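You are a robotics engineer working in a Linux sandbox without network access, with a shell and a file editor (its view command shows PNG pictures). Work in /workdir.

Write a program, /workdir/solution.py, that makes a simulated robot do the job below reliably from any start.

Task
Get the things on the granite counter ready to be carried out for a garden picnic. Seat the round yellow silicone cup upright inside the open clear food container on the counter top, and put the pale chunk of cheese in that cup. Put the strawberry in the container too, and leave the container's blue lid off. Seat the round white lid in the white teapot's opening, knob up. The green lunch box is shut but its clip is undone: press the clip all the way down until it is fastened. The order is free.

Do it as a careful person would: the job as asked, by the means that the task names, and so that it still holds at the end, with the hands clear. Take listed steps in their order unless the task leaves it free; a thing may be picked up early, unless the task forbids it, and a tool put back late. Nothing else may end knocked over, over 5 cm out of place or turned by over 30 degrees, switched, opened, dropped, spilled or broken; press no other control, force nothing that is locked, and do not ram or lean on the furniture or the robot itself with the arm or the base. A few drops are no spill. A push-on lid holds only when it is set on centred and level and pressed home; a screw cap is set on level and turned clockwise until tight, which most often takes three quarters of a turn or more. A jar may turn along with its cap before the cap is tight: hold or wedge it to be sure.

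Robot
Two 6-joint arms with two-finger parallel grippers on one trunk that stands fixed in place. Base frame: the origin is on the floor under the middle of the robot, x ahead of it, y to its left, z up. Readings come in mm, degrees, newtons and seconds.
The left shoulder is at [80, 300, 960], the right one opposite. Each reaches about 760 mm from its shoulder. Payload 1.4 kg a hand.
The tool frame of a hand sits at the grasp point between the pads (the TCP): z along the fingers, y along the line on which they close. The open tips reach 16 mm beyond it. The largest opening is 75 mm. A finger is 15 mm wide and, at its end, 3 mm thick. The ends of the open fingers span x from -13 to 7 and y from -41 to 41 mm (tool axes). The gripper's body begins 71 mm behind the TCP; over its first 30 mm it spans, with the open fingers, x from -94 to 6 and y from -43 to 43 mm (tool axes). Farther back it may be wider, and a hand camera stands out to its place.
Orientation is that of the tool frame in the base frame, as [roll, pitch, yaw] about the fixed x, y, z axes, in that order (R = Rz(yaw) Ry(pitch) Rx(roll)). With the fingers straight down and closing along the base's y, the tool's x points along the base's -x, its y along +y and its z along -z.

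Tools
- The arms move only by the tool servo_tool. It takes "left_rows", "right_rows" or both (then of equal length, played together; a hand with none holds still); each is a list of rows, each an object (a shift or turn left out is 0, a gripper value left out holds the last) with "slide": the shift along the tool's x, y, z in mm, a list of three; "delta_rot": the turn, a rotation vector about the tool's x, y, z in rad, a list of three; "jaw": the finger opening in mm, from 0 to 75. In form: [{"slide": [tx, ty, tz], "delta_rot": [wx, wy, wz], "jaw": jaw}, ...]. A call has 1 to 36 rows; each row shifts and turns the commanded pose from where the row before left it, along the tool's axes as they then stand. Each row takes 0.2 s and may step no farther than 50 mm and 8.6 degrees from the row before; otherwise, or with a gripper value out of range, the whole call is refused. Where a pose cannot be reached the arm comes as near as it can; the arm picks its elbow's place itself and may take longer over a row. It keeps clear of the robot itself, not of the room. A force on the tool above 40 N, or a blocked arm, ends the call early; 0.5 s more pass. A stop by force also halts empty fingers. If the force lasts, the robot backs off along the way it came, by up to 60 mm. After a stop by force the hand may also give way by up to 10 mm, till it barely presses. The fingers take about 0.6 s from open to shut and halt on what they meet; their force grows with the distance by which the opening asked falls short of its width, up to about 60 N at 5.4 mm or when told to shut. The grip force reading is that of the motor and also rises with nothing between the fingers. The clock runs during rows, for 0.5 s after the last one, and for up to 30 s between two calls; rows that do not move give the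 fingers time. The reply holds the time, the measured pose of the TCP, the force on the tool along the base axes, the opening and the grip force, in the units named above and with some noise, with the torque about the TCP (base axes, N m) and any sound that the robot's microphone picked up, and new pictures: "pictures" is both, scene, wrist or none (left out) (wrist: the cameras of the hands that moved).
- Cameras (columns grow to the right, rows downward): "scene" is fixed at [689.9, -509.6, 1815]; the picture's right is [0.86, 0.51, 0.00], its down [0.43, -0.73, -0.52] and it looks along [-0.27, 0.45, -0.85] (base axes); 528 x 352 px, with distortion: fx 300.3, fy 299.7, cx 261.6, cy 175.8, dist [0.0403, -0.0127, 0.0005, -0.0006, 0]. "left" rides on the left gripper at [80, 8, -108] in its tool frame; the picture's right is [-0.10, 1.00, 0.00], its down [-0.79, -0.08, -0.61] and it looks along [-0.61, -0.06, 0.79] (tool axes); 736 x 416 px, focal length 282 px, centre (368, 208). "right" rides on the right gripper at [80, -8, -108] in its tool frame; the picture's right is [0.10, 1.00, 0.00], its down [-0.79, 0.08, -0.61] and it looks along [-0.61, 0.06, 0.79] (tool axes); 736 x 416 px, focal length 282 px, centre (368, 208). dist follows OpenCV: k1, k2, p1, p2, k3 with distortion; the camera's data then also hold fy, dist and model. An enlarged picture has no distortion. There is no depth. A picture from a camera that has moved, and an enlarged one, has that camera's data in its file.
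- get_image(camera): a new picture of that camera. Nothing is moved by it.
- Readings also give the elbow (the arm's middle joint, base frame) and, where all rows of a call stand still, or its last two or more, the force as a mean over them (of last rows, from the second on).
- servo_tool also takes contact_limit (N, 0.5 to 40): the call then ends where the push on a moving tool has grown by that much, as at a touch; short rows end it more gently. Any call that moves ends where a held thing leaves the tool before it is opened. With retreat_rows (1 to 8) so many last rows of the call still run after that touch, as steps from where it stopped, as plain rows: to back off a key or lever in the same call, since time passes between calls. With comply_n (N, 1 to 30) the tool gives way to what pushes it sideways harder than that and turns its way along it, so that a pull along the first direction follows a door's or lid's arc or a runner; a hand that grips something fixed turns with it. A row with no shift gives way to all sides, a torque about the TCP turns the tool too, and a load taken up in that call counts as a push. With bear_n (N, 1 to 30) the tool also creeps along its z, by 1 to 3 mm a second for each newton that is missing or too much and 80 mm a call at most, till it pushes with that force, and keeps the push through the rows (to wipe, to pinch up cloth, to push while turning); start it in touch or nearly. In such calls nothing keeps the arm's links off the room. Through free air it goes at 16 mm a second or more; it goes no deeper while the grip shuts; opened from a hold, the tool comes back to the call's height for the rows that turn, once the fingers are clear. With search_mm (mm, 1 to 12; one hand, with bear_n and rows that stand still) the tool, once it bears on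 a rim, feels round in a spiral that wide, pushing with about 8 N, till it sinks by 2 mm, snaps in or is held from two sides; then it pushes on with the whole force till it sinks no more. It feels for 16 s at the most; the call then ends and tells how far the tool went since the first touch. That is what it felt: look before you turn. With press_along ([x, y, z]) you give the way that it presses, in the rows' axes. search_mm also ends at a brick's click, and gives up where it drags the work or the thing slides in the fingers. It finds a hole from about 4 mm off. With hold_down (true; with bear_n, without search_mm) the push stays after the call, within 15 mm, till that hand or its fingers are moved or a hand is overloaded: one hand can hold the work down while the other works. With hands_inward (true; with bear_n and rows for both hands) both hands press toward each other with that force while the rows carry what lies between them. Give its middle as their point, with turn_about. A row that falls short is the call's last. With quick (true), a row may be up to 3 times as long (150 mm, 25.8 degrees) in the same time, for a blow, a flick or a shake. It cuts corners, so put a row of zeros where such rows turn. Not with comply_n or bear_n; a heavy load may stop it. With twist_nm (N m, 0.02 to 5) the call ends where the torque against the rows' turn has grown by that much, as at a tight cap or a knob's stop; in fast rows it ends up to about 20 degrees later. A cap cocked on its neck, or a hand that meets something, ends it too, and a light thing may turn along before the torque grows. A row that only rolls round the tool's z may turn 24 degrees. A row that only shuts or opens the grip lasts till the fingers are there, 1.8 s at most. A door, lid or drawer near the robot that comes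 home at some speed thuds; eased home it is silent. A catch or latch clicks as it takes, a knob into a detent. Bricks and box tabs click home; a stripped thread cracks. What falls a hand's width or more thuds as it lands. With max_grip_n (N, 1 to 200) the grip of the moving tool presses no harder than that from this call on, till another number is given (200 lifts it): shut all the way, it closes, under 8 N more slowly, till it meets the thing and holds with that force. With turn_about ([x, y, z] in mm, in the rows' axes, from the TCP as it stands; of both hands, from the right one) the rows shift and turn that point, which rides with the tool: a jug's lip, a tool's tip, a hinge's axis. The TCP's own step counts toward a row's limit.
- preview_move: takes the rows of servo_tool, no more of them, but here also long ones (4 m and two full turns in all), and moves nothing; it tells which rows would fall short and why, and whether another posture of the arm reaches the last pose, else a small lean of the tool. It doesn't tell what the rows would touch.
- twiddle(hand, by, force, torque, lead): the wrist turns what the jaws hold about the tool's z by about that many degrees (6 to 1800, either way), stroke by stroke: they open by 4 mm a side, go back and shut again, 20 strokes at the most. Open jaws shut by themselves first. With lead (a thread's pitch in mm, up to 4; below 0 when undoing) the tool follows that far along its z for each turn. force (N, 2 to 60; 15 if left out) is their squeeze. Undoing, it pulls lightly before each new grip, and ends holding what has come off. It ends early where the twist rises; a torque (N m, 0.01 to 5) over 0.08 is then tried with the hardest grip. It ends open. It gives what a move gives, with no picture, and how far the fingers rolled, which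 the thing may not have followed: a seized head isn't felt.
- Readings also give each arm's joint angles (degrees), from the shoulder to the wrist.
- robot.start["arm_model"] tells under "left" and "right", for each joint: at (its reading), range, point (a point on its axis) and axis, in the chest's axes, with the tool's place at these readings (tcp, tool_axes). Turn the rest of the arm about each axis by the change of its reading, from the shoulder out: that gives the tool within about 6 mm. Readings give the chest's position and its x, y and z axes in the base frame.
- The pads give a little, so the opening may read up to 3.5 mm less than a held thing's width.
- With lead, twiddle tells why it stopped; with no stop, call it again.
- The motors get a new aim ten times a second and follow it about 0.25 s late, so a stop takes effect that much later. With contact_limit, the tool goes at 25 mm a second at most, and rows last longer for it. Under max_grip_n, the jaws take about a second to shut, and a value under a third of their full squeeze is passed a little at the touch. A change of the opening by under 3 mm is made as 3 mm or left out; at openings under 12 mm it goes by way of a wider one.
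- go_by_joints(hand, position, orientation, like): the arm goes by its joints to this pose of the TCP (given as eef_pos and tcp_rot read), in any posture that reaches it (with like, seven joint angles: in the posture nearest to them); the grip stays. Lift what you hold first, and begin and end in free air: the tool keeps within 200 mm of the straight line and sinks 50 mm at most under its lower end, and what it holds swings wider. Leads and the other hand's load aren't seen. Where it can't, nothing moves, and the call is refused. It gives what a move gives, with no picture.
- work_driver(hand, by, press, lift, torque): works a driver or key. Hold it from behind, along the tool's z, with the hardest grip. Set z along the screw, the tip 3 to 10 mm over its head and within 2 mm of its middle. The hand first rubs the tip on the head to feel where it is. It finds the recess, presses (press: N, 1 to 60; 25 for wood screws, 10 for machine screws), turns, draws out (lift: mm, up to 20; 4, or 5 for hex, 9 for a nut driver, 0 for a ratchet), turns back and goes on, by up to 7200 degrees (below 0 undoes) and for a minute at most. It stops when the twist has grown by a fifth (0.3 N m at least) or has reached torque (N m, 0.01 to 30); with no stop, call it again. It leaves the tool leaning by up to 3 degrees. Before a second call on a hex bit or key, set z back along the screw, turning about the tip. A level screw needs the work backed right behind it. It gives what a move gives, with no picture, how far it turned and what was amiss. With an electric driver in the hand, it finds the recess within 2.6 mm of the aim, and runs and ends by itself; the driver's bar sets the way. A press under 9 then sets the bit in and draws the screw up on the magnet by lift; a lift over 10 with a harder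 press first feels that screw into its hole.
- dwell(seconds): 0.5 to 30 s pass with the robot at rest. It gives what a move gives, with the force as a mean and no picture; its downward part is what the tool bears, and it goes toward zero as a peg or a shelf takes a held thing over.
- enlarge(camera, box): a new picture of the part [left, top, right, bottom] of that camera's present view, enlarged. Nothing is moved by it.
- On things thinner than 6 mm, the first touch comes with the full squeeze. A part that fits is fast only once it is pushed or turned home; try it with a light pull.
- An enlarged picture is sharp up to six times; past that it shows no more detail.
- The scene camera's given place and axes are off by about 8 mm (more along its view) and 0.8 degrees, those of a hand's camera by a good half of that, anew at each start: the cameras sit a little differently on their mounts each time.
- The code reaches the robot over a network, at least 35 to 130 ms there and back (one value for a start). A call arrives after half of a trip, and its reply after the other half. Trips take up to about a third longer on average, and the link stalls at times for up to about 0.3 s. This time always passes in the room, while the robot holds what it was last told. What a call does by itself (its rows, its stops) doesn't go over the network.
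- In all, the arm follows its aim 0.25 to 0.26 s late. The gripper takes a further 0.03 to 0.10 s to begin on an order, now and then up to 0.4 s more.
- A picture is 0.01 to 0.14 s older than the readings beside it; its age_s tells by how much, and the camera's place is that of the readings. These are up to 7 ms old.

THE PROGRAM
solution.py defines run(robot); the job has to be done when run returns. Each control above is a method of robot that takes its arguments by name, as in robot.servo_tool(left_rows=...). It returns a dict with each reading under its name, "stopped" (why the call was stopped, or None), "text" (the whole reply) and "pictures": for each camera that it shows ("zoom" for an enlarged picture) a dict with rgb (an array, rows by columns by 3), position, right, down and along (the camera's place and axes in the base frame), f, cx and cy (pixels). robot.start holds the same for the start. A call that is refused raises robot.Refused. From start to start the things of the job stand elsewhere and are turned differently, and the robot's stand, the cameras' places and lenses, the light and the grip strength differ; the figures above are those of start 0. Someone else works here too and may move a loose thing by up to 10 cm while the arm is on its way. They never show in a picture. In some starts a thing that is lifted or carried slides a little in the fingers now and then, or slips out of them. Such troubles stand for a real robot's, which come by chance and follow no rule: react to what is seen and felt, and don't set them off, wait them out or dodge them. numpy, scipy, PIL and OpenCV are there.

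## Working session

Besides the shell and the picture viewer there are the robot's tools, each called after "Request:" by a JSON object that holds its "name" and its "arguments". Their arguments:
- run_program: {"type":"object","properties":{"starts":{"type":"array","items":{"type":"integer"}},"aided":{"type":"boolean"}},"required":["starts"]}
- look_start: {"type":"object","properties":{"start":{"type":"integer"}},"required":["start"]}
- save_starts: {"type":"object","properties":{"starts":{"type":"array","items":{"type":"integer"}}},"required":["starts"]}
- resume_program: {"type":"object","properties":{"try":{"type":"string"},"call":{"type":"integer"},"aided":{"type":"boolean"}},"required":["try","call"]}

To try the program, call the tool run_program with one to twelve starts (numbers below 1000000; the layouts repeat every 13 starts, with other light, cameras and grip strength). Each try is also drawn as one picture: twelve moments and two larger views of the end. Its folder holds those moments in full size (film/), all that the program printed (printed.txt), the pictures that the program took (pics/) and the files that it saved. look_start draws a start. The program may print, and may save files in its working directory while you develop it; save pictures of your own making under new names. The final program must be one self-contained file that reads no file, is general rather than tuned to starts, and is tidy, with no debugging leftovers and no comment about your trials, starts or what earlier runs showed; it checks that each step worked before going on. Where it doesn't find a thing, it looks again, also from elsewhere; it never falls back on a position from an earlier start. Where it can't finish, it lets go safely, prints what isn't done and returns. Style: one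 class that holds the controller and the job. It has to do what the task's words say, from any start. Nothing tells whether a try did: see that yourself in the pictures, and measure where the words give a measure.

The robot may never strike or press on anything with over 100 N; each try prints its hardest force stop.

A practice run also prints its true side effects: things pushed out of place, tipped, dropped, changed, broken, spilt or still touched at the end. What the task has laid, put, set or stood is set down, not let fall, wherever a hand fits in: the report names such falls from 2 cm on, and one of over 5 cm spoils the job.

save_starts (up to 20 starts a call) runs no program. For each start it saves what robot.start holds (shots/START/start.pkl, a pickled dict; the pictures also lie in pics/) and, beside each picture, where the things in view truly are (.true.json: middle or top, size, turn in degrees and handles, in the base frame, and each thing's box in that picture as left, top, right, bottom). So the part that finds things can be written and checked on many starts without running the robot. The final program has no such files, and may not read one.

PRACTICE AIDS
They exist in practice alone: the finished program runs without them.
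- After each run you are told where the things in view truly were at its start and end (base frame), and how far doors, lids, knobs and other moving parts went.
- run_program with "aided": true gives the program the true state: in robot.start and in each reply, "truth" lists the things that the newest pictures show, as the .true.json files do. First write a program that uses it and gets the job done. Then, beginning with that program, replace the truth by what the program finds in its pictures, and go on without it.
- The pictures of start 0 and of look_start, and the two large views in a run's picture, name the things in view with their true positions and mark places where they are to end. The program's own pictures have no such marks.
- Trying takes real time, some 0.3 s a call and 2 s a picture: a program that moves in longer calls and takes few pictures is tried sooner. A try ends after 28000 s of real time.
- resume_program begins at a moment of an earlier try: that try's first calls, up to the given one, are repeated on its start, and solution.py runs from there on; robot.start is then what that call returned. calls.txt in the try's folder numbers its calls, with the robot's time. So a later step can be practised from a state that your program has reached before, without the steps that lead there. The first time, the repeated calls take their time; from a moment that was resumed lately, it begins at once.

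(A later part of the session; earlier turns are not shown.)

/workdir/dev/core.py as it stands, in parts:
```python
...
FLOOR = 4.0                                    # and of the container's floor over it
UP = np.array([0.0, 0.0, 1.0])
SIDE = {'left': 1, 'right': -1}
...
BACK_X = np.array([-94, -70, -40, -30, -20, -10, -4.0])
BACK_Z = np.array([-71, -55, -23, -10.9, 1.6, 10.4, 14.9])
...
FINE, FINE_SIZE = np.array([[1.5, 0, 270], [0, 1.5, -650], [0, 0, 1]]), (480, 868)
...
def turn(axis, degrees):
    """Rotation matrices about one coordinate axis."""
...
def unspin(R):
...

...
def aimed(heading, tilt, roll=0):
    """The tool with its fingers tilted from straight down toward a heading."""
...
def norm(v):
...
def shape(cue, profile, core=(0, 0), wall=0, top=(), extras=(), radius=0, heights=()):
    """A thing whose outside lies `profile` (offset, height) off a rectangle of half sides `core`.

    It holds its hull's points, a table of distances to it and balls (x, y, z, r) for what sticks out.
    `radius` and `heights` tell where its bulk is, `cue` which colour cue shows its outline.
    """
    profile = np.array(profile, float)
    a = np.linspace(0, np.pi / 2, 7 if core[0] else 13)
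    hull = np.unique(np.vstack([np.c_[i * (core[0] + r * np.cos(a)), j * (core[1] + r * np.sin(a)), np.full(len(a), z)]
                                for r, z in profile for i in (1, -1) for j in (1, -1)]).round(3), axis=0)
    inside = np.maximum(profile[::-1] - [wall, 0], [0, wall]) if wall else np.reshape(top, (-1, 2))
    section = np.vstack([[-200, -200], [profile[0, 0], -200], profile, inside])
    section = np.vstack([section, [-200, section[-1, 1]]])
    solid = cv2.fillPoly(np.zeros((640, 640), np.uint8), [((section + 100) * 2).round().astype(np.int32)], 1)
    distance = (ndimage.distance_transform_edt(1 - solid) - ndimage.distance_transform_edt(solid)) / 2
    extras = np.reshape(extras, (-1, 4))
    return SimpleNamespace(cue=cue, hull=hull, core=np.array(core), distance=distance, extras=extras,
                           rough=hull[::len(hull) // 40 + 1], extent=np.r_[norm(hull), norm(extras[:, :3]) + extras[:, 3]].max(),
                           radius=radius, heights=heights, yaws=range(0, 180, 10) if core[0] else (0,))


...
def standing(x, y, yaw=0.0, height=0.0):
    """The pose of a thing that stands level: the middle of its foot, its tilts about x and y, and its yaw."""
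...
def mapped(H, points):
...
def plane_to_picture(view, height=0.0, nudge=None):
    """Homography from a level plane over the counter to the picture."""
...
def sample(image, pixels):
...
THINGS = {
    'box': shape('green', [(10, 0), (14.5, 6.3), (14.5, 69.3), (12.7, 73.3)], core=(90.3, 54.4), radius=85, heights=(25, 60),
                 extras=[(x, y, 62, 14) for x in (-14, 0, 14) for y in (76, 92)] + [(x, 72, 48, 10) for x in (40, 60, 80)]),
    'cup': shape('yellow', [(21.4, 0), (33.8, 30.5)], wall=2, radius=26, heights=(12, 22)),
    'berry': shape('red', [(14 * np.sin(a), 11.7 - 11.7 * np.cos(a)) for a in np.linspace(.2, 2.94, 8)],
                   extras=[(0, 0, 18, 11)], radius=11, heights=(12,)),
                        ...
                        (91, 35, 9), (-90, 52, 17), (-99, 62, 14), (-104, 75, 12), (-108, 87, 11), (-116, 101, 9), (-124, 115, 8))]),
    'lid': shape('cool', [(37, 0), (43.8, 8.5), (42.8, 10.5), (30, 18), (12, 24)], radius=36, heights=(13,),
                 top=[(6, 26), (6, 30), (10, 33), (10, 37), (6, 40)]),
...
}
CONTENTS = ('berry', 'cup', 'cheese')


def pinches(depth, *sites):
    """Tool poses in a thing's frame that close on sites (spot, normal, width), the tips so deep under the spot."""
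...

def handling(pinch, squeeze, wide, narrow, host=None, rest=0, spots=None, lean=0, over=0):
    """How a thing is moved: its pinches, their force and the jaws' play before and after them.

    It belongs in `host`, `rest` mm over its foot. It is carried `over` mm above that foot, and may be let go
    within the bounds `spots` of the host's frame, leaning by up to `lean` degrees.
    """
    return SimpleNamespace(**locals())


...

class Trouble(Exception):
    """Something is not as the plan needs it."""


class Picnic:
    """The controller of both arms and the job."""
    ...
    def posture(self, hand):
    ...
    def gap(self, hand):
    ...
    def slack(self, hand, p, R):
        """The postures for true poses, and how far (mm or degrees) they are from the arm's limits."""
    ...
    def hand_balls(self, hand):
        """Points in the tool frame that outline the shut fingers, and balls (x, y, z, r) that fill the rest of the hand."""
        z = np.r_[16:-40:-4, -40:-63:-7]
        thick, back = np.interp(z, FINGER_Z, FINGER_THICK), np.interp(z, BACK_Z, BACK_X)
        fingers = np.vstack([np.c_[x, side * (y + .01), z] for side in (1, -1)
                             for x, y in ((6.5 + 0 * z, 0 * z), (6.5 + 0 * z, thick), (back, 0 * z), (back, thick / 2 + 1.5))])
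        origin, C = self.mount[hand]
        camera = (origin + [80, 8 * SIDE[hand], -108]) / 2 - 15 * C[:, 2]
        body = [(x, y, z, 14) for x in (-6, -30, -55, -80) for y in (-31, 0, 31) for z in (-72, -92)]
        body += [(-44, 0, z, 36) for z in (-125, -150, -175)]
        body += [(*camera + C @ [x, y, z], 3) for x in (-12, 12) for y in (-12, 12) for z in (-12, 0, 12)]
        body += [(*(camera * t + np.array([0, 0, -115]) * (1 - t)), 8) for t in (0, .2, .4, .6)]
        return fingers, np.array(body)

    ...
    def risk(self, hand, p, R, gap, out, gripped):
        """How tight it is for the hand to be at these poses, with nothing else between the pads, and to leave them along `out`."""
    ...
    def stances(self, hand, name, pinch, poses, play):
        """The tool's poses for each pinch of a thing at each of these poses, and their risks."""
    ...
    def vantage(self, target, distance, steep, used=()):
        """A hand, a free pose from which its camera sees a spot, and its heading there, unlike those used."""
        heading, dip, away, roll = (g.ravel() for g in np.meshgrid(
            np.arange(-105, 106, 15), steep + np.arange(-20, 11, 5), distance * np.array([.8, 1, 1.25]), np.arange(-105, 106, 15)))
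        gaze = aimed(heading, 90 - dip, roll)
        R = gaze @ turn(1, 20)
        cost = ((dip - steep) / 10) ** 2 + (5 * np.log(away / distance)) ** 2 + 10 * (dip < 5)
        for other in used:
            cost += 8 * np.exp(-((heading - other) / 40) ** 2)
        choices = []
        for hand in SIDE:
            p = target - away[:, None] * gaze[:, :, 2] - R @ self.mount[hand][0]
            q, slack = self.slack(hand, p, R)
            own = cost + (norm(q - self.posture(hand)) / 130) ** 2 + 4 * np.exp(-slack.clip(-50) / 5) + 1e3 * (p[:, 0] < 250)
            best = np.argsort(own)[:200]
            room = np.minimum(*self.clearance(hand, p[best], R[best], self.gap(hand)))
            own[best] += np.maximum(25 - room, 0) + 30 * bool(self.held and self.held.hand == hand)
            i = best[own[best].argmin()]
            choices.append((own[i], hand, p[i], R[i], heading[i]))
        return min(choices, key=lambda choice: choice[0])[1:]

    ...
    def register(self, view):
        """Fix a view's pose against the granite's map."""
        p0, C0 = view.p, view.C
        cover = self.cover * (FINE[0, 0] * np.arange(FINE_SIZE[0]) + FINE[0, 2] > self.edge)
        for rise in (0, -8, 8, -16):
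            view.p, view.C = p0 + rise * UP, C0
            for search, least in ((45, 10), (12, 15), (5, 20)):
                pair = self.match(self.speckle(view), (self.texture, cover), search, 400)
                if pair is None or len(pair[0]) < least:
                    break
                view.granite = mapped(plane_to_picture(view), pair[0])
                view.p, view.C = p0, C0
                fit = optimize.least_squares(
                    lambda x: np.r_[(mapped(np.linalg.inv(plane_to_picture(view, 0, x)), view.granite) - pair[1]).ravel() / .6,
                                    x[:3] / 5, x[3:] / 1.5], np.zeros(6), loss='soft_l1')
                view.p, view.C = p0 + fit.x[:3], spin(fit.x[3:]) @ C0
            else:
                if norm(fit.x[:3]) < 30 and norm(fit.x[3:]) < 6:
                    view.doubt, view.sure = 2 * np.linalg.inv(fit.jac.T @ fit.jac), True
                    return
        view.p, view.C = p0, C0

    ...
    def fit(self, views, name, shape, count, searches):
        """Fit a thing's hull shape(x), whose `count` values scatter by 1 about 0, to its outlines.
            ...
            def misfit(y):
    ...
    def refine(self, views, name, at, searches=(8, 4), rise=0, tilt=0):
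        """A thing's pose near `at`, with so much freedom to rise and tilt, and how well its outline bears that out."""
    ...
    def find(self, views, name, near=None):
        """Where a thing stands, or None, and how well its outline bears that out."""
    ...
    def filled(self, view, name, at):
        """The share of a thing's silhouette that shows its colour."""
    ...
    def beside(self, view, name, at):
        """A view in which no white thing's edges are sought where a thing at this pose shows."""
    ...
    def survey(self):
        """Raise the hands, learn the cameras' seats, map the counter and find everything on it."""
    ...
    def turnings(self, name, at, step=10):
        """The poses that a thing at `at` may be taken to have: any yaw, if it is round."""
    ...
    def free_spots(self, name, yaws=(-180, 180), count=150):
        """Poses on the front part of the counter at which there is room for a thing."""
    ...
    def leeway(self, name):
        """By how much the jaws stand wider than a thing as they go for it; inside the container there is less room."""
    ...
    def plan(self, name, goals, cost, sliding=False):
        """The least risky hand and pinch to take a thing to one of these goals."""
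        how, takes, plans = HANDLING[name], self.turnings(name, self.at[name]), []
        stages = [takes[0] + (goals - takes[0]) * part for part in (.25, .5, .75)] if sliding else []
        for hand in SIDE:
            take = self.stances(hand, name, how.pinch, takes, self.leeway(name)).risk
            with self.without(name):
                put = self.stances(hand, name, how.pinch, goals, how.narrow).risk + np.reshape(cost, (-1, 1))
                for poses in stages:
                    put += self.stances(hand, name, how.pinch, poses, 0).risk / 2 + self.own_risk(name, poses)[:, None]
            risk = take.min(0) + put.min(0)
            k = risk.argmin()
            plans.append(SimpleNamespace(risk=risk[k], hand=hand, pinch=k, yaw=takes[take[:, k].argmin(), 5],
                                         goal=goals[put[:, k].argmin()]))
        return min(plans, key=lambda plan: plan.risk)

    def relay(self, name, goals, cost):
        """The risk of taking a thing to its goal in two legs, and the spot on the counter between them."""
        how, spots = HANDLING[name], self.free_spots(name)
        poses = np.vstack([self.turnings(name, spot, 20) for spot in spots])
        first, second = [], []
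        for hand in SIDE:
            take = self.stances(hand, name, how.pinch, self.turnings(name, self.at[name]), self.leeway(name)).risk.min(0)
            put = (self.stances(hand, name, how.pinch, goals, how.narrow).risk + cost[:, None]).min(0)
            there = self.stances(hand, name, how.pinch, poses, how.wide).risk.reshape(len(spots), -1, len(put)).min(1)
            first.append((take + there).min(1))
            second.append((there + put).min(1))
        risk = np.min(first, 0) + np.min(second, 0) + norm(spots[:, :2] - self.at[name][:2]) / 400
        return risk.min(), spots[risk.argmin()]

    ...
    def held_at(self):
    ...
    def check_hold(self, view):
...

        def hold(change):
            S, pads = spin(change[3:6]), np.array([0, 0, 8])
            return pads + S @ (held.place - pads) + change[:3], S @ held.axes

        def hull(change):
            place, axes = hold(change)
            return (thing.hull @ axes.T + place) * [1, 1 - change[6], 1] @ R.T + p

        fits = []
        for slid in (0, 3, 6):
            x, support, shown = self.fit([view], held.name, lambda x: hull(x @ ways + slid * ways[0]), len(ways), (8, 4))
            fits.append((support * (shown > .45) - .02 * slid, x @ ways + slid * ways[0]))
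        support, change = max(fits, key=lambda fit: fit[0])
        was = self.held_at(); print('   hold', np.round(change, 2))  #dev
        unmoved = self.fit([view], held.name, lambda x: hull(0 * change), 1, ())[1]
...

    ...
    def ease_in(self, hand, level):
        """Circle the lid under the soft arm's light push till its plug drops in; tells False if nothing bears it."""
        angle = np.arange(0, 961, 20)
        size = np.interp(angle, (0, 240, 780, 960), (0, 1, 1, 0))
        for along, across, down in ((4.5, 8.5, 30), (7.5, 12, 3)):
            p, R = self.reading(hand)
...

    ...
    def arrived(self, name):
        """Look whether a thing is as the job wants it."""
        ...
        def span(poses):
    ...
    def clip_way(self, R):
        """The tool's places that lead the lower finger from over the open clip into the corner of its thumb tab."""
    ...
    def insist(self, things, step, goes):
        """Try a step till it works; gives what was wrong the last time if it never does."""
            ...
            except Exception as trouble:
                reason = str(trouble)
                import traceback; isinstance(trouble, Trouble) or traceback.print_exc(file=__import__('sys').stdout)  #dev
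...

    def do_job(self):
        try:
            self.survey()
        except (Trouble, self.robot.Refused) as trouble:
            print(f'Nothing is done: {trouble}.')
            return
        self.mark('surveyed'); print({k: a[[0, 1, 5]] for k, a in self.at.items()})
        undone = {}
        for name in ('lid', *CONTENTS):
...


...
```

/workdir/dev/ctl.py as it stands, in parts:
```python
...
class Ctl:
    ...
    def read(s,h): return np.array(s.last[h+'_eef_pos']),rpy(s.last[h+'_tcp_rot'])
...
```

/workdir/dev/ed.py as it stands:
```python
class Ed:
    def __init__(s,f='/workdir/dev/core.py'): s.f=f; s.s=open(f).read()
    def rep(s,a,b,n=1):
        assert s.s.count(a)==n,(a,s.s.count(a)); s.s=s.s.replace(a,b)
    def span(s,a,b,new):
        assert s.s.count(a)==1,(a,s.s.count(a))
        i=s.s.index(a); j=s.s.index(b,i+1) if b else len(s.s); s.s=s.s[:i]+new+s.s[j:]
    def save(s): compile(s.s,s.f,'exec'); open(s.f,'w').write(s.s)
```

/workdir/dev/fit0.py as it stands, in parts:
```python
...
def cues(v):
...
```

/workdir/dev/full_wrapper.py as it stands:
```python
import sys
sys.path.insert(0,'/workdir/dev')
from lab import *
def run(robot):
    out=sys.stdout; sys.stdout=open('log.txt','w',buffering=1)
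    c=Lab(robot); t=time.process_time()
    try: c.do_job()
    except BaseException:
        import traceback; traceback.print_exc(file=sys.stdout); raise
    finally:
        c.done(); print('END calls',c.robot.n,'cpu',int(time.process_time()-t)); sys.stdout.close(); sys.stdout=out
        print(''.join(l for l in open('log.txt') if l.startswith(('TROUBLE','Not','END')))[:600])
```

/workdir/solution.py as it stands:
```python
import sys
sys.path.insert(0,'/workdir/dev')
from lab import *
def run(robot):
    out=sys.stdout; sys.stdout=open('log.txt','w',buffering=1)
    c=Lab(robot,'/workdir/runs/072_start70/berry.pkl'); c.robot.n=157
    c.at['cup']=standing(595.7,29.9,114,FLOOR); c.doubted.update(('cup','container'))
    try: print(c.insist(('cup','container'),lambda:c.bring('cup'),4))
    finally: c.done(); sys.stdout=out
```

```bash
cd /workdir
cp dev/core.py dev/core_v11.py; awk 'length>120 && !/#dev$/ && !/self.debug/ {print NR": "$0}' dev/core.py | cut -c1-175; python3 -m pyflakes dev/core.py 2>&1 | head
```

```text
139:                            rough=hull[::len(hull) // 40 + 1], extent=np.r_[norm(hull), norm(extras[:, :3]) + extras[:, 3]].max(),
206:     'box': shape('green', [(10, 0), (14.5, 6.3), (14.5, 69.3), (12.7, 73.3)], core=(90.3, 54.4), radius=85, heights=(25, 60),
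207:                  extras=[(x, y, 62, 14) for x in (-14, 0, 14) for y in (76, 92)] + [(x, 72, 48, 10) for x in (40, 60, 80)]),
212:     'teapot': shape('cool', [(45.4, 0), (52.9, 10), (60.7, 25), (67.9, 40), (71, 55), (70.2, 70), (66.3, 85), (63.3, 95),
216:                         (91, 35, 9), (-90, 52, 17), (-99, 62, 14), (-104, 75, 12), (-108, 87, 11), (-116, 101, 9), (-124, 115, 8))]),
227:     outline = np.r_[np.c_[0 * z + 6.5, 0 * z, z], np.c_[np.interp(z, BACK_Z, BACK_X), 0 * z, z], np.linspace([6.5, 0, 16], [-4, 0, 16], 22)]
423:         limits = np.stack([spare - 6, 88 - abs(q[..., 3]), 85 - abs(q[..., 4]), 116 - abs(q[..., 5]), 160 - q[..., 2], q[..., 1] + 40])
427:         """Points in the tool frame that outline the shut fingers, and balls (x, y, z, r) that fill the rest of the hand."""
431:                              for x, y in ((6.5 + 0 * z, 0 * z), (6.5 + 0 * z, thick), (back, 0 * z), (back, thick / 2 + 1.5))])
463:         """How tight it is for the hand to be at these poses, with nothing else between the pads, and to leave them along `out`."""
494:         """A pose so much higher and back along the fingers, tilted (by `lean` at most) or drawn in as the reach needs it."""
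529:         ways.append([first, np.r_[first[0], -5, 70, 80, 0, first[5] / 2], np.r_[last[0], -5, 70, 80, 0, last[5] / 2], last, q])
563:             np.arange(-105, 106, 15), steep + np.arange(-20, 11, 5), distance * np.array([.8, 1, 1.25]), np.arange(-105, 106, 15)))
573:             own = cost + (norm(q - self.posture(hand)) / 130) ** 2 + 4 * np.exp(-slack.clip(-50) / 5) + 1e3 * (p[:, 0] < 250)
615:             scores += np.clip(sample(grey, u + step) - sample(grey, u - step), -1, 2).reshape(len(shifts), 41, -1).mean(2)
710:                 b = -np.concatenate([pull * np.r_[view.p - p, unspin(view.C @ C.T)] for view, (p, C) in zip(views, expected)])
712:                     steps = [Hs[j][0] @ np.linalg.inv(H) for H in Hs[i]] + [H @ np.linalg.inv(Hs[i][0]) for H in Hs[j][1:]]
788:                     lambda x: np.r_[(mapped(np.linalg.inv(plane_to_picture(view, 0, x)), view.granite) - pair[1]).ravel() / .6,
829:         coloured = cv2.morphologyEx(((abs(pale) > .13) | (cool > .45)).astype(np.uint8), cv2.MORPH_OPEN, np.ones((2, 2)))
925:         rays = spots[:, None] + (way / norm(way)[:, None])[:, None] * np.arange(3, min(norm(way).min(), 180), 2)[:, None]
942:         drop = windows(sample(view.cues[cue], probes), 9, 1) @ (np.array([.3, .6, 1, .8, 0, -.8, -1, -.6, -.3]) / 2.7) * clear
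998:         starts = [at + np.r_[turn(2, heading)[:2, :2] @ [0, 5], 10, turn(2, heading)[:2, :2] @ [25, 0], 0] for heading in range(0, 360, 45)]
999:         return max((self.refine(views, 'cup', start, rise=6, tilt=10) for start in [at] + starts), key=lambda fit: fit[1])
1157:         cost += np.min([self.stances(hand, 'cup', how.pinch, cups, how.narrow).risk.min(1) for hand in SIDE], 0).clip(0, 20)
1192:             take = self.stances(hand, name, how.pinch, self.turnings(name, self.at[name]), self.leeway(name)).risk.min(0)
1294:         ways = np.array([[*3 * slip, 0, 0, 0, 0], [0, 0, 0, 0, 4, 0, 0], [0, 0, 0, 0, 0, 0, .1], [*2 * turn(1, 90) @ slip, 0, 0, 0, 0],
1308:             x, support, shown = self.fit([view], held.name, lambda x: hull(x @ ways + slid * ways[0]), len(ways), (8, 4))
1321:         pinch = SimpleNamespace(p=-(held.place @ held.axes)[None], R=held.axes.T[None], out=(held.out @ held.axes)[None],
1347:             seen, support = self.find([self.beside(view, held.name, self.held_at())], anchor, base) if view and host else (base, 0)
1368:             circling = np.c_[along * size * np.cos(np.radians(angle)), across * size * np.sin(np.radians(angle)), 0 * size - down]
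1378:         """Open the fingers, wide enough for a pinched wall to spring back, and draw them off; the thing rests at this height."""
1447:             if support > .65 - .05 * len(views) or name == 'berry' and support > .3 and self.filled(views[-1], name, at) > .5:
1507:         if name in self.doubted and name in self.at and norm(self.at[name][:2] - self.at[host][:2]) < 110 and self.arrived(name):
1542:         angles, lifts = np.array([[0, 0, 0, 12, 24, 36, 48, 60, 72, 80, 83], [62, 30, 14, 14, 14, 14, 15, 15, 15, 13, 11]])
1543:         tips = np.einsum('nij,nj->ni', turn(1, -angles), np.c_[np.full(11, -22.5), np.zeros(11), lifts]) + [-71.6, 0, 54]
1557:                 choices.append((min(slack.min(), 20) + min(room, 20) - abs(q[0, 5] - self.posture(hand)[5]) / 50, hand, R))
python3.13: No module named pyflakes
```

```bash
cd /workdir/dev; cat > e21.py <<'E'
from ed import Ed
e=Ed()
e.rep("""    return SimpleNamespace(cue=cue, hull=hull, core=np.array(core), distance=distance, extras=extras,
                           rough=hull[::len(hull) // 40 + 1], extent=np.r_[norm(hull), norm(extras[:, :3]) + extras[:, 3]].max(),
                           radius=radius, heights=heights, yaws=range(0, 180, 10) if core[0] else (0,))
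""","""    extent = np.r_[norm(hull), norm(extras[:, :3]) + extras[:, 3]].max()
    return SimpleNamespace(cue=cue, hull=hull, rough=hull[::len(hull) // 40 + 1], core=np.array(core),
                           distance=distance, extras=extras, extent=extent, radius=radius, heights=heights,
                           yaws=range(0, 180, 10) if core[0] else (0,))
""")
e.span("    'box': shape('green'","    'cup': shape(","""    'box': shape('green', [(10, 0), (14.5, 6.3), (14.5, 69.3), (12.7, 73.3)], core=(90.3, 54.4),
                 radius=85, heights=(25, 60),
                 extras=[*((x, y, 62, 14) for x in (-14, 0, 14) for y in (76, 92)),
                         *((x, 72, 48, 10) for x in (40, 60, 80))]),
""")
e.span("    'teapot': shape('cool'","    'lid': shape(","""    'teapot': shape('cool', [(45.4, 0), (52.9, 10), (60.7, 25), (67.9, 40), (71, 55), (70.2, 70), (66.3, 85),
                             (63.3, 95), (58.9, 104), (50, 111), (41.8, 117.8)], radius=55, heights=(25, 55, 85),
                    extras=[(x, 0, z, r) for x, z, r in (
                        (88, 98, 9), (98, 95, 9), (106, 89, 9), (113, 80, 9), (116, 70, 9), (114, 60, 9),
                        (108, 50, 9), (91, 35, 9), (-90, 52, 17), (-99, 62, 14), (-104, 75, 12), (-108, 87, 11),
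                        (-116, 101, 9), (-124, 115, 8))]),
""")
e.rep("np.c_[np.interp(z, BACK_Z, BACK_X), 0 * z, z], np.linspace(","np.c_[np.interp(z, BACK_Z, BACK_X), 0 * z, z],\n                    np.linspace(")
e.rep("116 - abs(q[..., 5]), 160 - q[..., 2]","116 - abs(q[..., 5]),\n                           160 - q[..., 2]")
e.rep('"""Points in the tool frame that outline the shut fingers, and balls (x, y, z, r) that fill the rest of the hand."""','"""In the tool frame: points that outline the shut fingers, and balls (x, y, z, r) that fill the hand."""')
e.rep("""        fingers = np.vstack([np.c_[x, side * (y + .01), z] for side in (1, -1)
                             for x, y in ((6.5 + 0 * z, 0 * z), (6.5 + 0 * z, thick), (back, 0 * z), (back, thick / 2 + 1.5))])
""","""        edges = (6.5 + 0 * z, 0 * z), (6.5 + 0 * z, thick), (back, 0 * z), (back, thick / 2 + 1.5)
        fingers = np.vstack([np.c_[x, side * (y + .01), z] for side in (1, -1) for x, y in edges])
""")
e.rep('"""How tight it is for the hand to be at these poses, with nothing else between the pads, and to leave them along `out`."""','"""How tight it is for the hand to grip one thing alone at these poses, and to leave them along `out`."""')
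e.rep('"""A pose so much higher and back along the fingers, tilted (by `lean` at most) or drawn in as the reach needs it."""','"""A pose so much higher and back along the fingers, tilted (up to `lean`) or drawn in as the reach needs."""')
e.rep("        ways.append([first, np.r_[first[0], -5, 70, 80, 0, first[5] / 2], np.r_[last[0], -5, 70, 80, 0, last[5] / 2], last, q])\n",
"        ways.append([first, *(np.r_[end[0], -5, 70, 80, 0, end[5] / 2] for end in (first, last)), last, q])\n")
e.rep("""        heading, dip, away, roll = (g.ravel() for g in np.meshgrid(
            np.arange(-105, 106, 15), steep + np.arange(-20, 11, 5), distance * np.array([.8, 1, 1.25]), np.arange(-105, 106, 15)))
""","""        fan = np.arange(-105, 106, 15)
        heading, dip, away, roll = (g.ravel() for g in np.meshgrid(
            fan, steep + np.arange(-20, 11, 5), distance * np.array([.8, 1, 1.25]), fan))
""")
e.rep("** 2 + 4 * np.exp(-slack.clip(-50) / 5) + 1e3 * (p[:, 0] < 250)\n","** 2 + 4 * np.exp(-slack.clip(-50) / 5)\n            own += 1e3 * (p[:, 0] < 250)\n")
e.rep("            scores += np.clip(sample(grey, u + step) - sample(grey, u - step), -1, 2).reshape(len(shifts), 41, -1).mean(2)\n",
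"            rise = np.clip(sample(grey, u + step) - sample(grey, u - step), -1, 2)\n            scores += rise.reshape(len(shifts), 41, -1).mean(2)\n")
e.rep("unspin(view.C @ C.T)] for view, (p, C) in zip(views, expected)])","unspin(view.C @ C.T)]\n                                     for view, (p, C) in zip(views, expected)])")
e.rep("for H in Hs[i]] + [H @ np.linalg.inv(Hs[i][0]) for H in Hs[j][1:]]","for H in Hs[i]]\n                    steps += [H @ np.linalg.inv(Hs[i][0]) for H in Hs[j][1:]]")
e.rep("""                fit = optimize.least_squares(
                    lambda x: np.r_[(mapped(np.linalg.inv(plane_to_picture(view, 0, x)), view.granite) - pair[1]).ravel() / .6,
                                    x[:3] / 5, x[3:] / 1.5], np.zeros(6), loss='soft_l1')
""","""                fit = optimize.least_squares(misfit, np.zeros(6), loss='soft_l1', args=(pair[1],))
""")
e.rep("""        p0, C0 = view.p, view.C
        cover = self.cover * (FINE[0, 0] * np.arange(FINE_SIZE[0]) + FINE[0, 2] > self.edge)
""","""        def misfit(nudge, spots):
            seen = mapped(np.linalg.inv(plane_to_picture(view, 0, nudge)), view.granite)
            return np.r_[(seen - spots).ravel() / .6, nudge[:3] / 5, nudge[3:] / 1.5]

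        p0, C0 = view.p, view.C
        cover = self.cover * (FINE[0, 0] * np.arange(FINE_SIZE[0]) + FINE[0, 2] > self.edge)
""")
e.rep("        coloured = cv2.morphologyEx(((abs(pale) > .13) | (cool > .45)).astype(np.uint8), cv2.MORPH_OPEN, np.ones((2, 2)))\n",
"        coloured = ((abs(pale) > .13) | (cool > .45)).astype(np.uint8)\n        coloured = cv2.morphologyEx(coloured, cv2.MORPH_OPEN, np.ones((2, 2)))\n")
e.rep("        rays = spots[:, None] + (way / norm(way)[:, None])[:, None] * np.arange(3, min(norm(way).min(), 180), 2)[:, None]\n",
"        along = np.arange(3, min(norm(way).min(), 180), 2)\n        rays = spots[:, None] + (way / norm(way)[:, None])[:, None] * along[:, None]\n")
e.rep("        drop = windows(sample(view.cues[cue], probes), 9, 1) @ (np.array([.3, .6, 1, .8, 0, -.8, -1, -.6, -.3]) / 2.7) * clear\n",
"        step = np.array([.3, .6, 1, .8, 0, -.8, -1, -.6, -.3]) / 2.7\n        drop = windows(sample(view.cues[cue], probes), 9, 1) @ step * clear\n")
e.rep("""        starts = [at + np.r_[turn(2, heading)[:2, :2] @ [0, 5], 10, turn(2, heading)[:2, :2] @ [25, 0], 0] for heading in range(0, 360, 45)]
        return max((self.refine(views, 'cup', start, rise=6, tilt=10) for start in [at] + starts), key=lambda fit: fit[1])
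""","""        guesses = [at] + [at + np.r_[R @ [0, 5, 10], R @ [25, 0, 0]] for R in turn(2, np.arange(0, 360, 45))]
        return max((self.refine(views, 'cup', guess, rise=6, tilt=10) for guess in guesses), key=lambda fit: fit[1])
""")
e.rep("        cost += np.min([self.stances(hand, 'cup', how.pinch, cups, how.narrow).risk.min(1) for hand in SIDE], 0).clip(0, 20)\n",
"        risks = [self.stances(hand, 'cup', how.pinch, cups, how.narrow).risk.min(1) for hand in SIDE]\n        cost += np.min(risks, 0).clip(0, 20)\n")
e.rep("""        how, spots = HANDLING[name], self.free_spots(name)
""","""        how, spots, takes = HANDLING[name], self.free_spots(name), self.turnings(name, self.at[name])
""")
e.rep("self.stances(hand, name, how.pinch, self.turnings(name, self.at[name]), self.leeway(name))","self.stances(hand, name, how.pinch, takes, self.leeway(name))")
e.span("        ways = np.array([[*3 * slip","\n        def hold(change)","""        moves = {'slide': [*3 * slip, 0, 0, 0, 0], 'sidle': [*2 * turn(1, 90) @ slip, 0, 0, 0, 0],
                 'sway': [0, 1, 0, 0, 0, 0, 0], 'rock': [0, 0, 0, 2, 0, 0, 0], 'swivel': [0, 0, 0, 0, 4, 0, 0],
                 'twist': [0, 0, 0, 0, 0, 2, 0], 'squash': [0, 0, 0, 0, 0, 0, .1]}
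        ways = np.array([moves[move] for move in HANDLING[held.name].shifts.split()])
""")
e.rep("""        for slid in (0, 3, 6):
            x, support, shown = self.fit([view], held.name, lambda x: hull(x @ ways + slid * ways[0]), len(ways), (8, 4))
            fits.append((support * (shown > .45) - .02 * slid, x @ ways + slid * ways[0]))
""","""        for slid in (0, 3, 6):
            guess = slid * ways[0]
            x, support, shown = self.fit([view], held.name, lambda x: hull(guess + x @ ways), len(ways), (8, 4))
            fits.append((support * (shown > .45) - .02 * slid, guess + x @ ways))
""")
e.span("def handling(","class Trouble",'''def handling(pinch, squeeze, wide, narrow, shifts='', host=None, rest=0, spots=None, lean=0, over=0):
    """How a thing is moved: its pinches, their force, the jaws' play before and after them, and how it shifts in them.

    It belongs in `host`, `rest` mm over its foot. It is carried `over` mm above that foot, and may be let go
    within the bounds `spots` of the host's frame, leaning by up to `lean` degrees.
    """
    return SimpleNamespace(**locals())


HANDLING = {
    'lid': handling(pinches(7, ([0, 0, 35], [0, 1, 0], 20)),
                    squeeze=30, wide=24, narrow=14, shifts='slide swivel sidle sway rock twist',
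                    host='teapot', rest=109, spots=((0, 0), (0, 0), (110.5, 110.5)), over=135),
    'berry': handling(pinches(7, ([0, 0, 13], [0, 1, 0], 28)),
                      squeeze=0, wide=24, narrow=4, shifts='slide',
                      host='container', rest=FLOOR, spots=((-40, 40), (-28, 28), (6, 18)), lean=10, over=76),
    'cup': handling(pinches(11, ([32.8, 0, 30.5], [.93, 0, -.37], 3)),
                    squeeze=8, wide=22, narrow=20, shifts='slide swivel squash',
                    host='container', rest=FLOOR, spots=((-23, 23), (-11, 11), (10.5, 19)), lean=5, over=78),
    'cheese': handling(pinches(9, ([0, 0, 17], [0, 1, 0], 32), ([0, 0, 17], [1, 0, 0], 38)),
                       squeeze=2.5, wide=24, narrow=5, shifts='slide swivel',
                       host='cup', rest=18, spots=((-2, 2), (-2, 2), (19, 27)), lean=10, over=73),
    'container': handling(pinches(18, *[([x, 50 * s, 57.5], [0, s, -.1], 3) for x in (-22, 0, 22) for s in (1, -1)],
                                  *[([62 * s, 0, 57.5], [s, 0, -.1], 3) for s in (1, -1)]),
                          squeeze=20, wide=22, narrow=12)}


''')
e.rep("""R=held.axes.T[None], out=(held.out @ held.axes)[None],
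                                width=np.array([self.gap(hand)]))""","""R=held.axes.T[None],
                                out=(held.out @ held.axes)[None], width=np.array([self.gap(hand)]))""")
e.rep("""            seen, support = self.find([self.beside(view, held.name, self.held_at())], anchor, base) if view and host else (base, 0)
""","""            seen, support = base, 0
            if view and host:
                seen, support = self.find([self.beside(view, held.name, self.held_at())], anchor, base)
""")
e.rep("""        angle = np.arange(0, 961, 20)
        size = np.interp(angle, (0, 240, 780, 960), (0, 1, 1, 0))
""","""        angle = np.arange(0, 961, 20)
        spiral = turn(2, angle)[:, :, 0] * np.interp(angle, (0, 240, 780, 960), (0, 1, 1, 0))[:, None]
""")
e.rep("            circling = np.c_[along * size * np.cos(np.radians(angle)), across * size * np.sin(np.radians(angle)), 0 * size - down]\n",
"            circling = spiral * [along, across, 0] - down * UP\n")
e.rep('"""Open the fingers, wide enough for a pinched wall to spring back, and draw them off; the thing rests at this height."""','"""Open the fingers, with room for a soft wall to spring back, and draw off; the thing rests at this height."""')
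e.rep("""            if support > .65 - .05 * len(views) or name == 'berry' and support > .3 and self.filled(views[-1], name, at) > .5:
""","""            glimpsed = name == 'berry' and support > .3 and self.filled(views[-1], name, at) > .5
            if glimpsed or support > .65 - .05 * len(views):
""")
e.rep("""        if name in self.doubted and name in self.at and norm(self.at[name][:2] - self.at[host][:2]) < 110 and self.arrived(name):
            return
""","""        close = name in self.at and norm(self.at[name][:2] - self.at[host][:2]) < 110
        if close and name in self.doubted and self.arrived(name):
            return
""")
e.rep("""        angles, lifts = np.array([[0, 0, 0, 12, 24, 36, 48, 60, 72, 80, 83], [62, 30, 14, 14, 14, 14, 15, 15, 15, 13, 11]])
        tips = np.einsum('nij,nj->ni', turn(1, -angles), np.c_[np.full(11, -22.5), np.zeros(11), lifts]) + [-71.6, 0, 54]
""","""        angles = 0, 0, 0, 12, 24, 36, 48, 60, 72, 80, 83
        lifts = 62, 30, 14, 14, 14, 14, 15, 15, 15, 13, 11
        tips = np.array([turn(1, -angle) @ [-22.5, 0, lift] for angle, lift in zip(angles, lifts)]) + CLIP_PIVOT
""")
e.rep("CONTENTS = ('berry', 'cup', 'cheese')\n","CONTENTS = ('berry', 'cup', 'cheese')\nCLIP_PIVOT = (-71.6, 0, 54)                    # from the middle of the box's foot: away from its front, left, up\n")
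e.rep("                choices.append((min(slack.min(), 20) + min(room, 20) - abs(q[0, 5] - self.posture(hand)[5]) / 50, hand, R))\n",
"                roll = abs(q[0, 5] - self.posture(hand)[5])\n                choices.append((min(slack.min(), 20) + min(room, 20) - roll / 50, hand, R))\n")
e.rep("""        try:
            self.survey()
        except (Trouble, self.robot.Refused) as trouble:
            print(f'Nothing is done: {trouble}.')
            return
""","""        why = self.insist((), self.survey, 2)
        if why:
            print(f'Nothing is done: {why}.')
            return
""")
e.save()
E
python3 e21.py; awk 'length>120 && !/#dev$/ && !/self.debug/ {print NR": "$0}' core.py | cut -c1-175; python3 - <<'E'
import sys; sys.path.insert(0,'/workdir/dev')
import core,core_v11 as o,numpy as np,ast,re
for k in core.THINGS:
    for a in vars(core.THINGS[k]): assert np.array_equal(np.array(getattr(core.THINGS[k],a)),np.array(getattr(o.THINGS[k],a))),(k,a)
for k in core.HANDLING:
    for a in vars(o.HANDLING[k]):
        x,y=getattr(core.HANDLING[k],a),getattr(o.HANDLING[k],a)
        assert (np.array_equal(x.p,y.p) if a=='pinch' else x==y),(k,a)
c=core.Picnic.__new__(core.Picnic); d=o.Picnic.__new__(o.Picnic); c.at=d.at={'box':core.standing(600,300,88)}
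R=core.aimed(0,38,90); print(abs(c.clip_way(R)[0]-d.clip_way(R)[0]).max())
s=open('/workdir/dev/core.py').read(); t=ast.parse(s)
for n in ast.walk(t):
    if isinstance(n,ast.FunctionDef) and len(re.findall(r'\b'+n.name+r'\b',s))<2: print('unused',n.name)
for n in t.body:
    if isinstance(n,ast.Assign):
        for x in ast.walk(n.targets[0]):
            if isinstance(x,ast.Name) and len(re.findall(r'\b'+x.id+r'\b',s))<2: print('unused',x.id)
E
```

```text
0.0
unused run
unused __init__
```

```bash
cd /workdir; sed -i "s/reason = str(trouble)$/reason = str(trouble) or repr(trouble)/" dev/core.py; cp dev/core.py dev/core_v12.py; cp dev/full_wrapper.py solution.py
```

```text
(no output)
```

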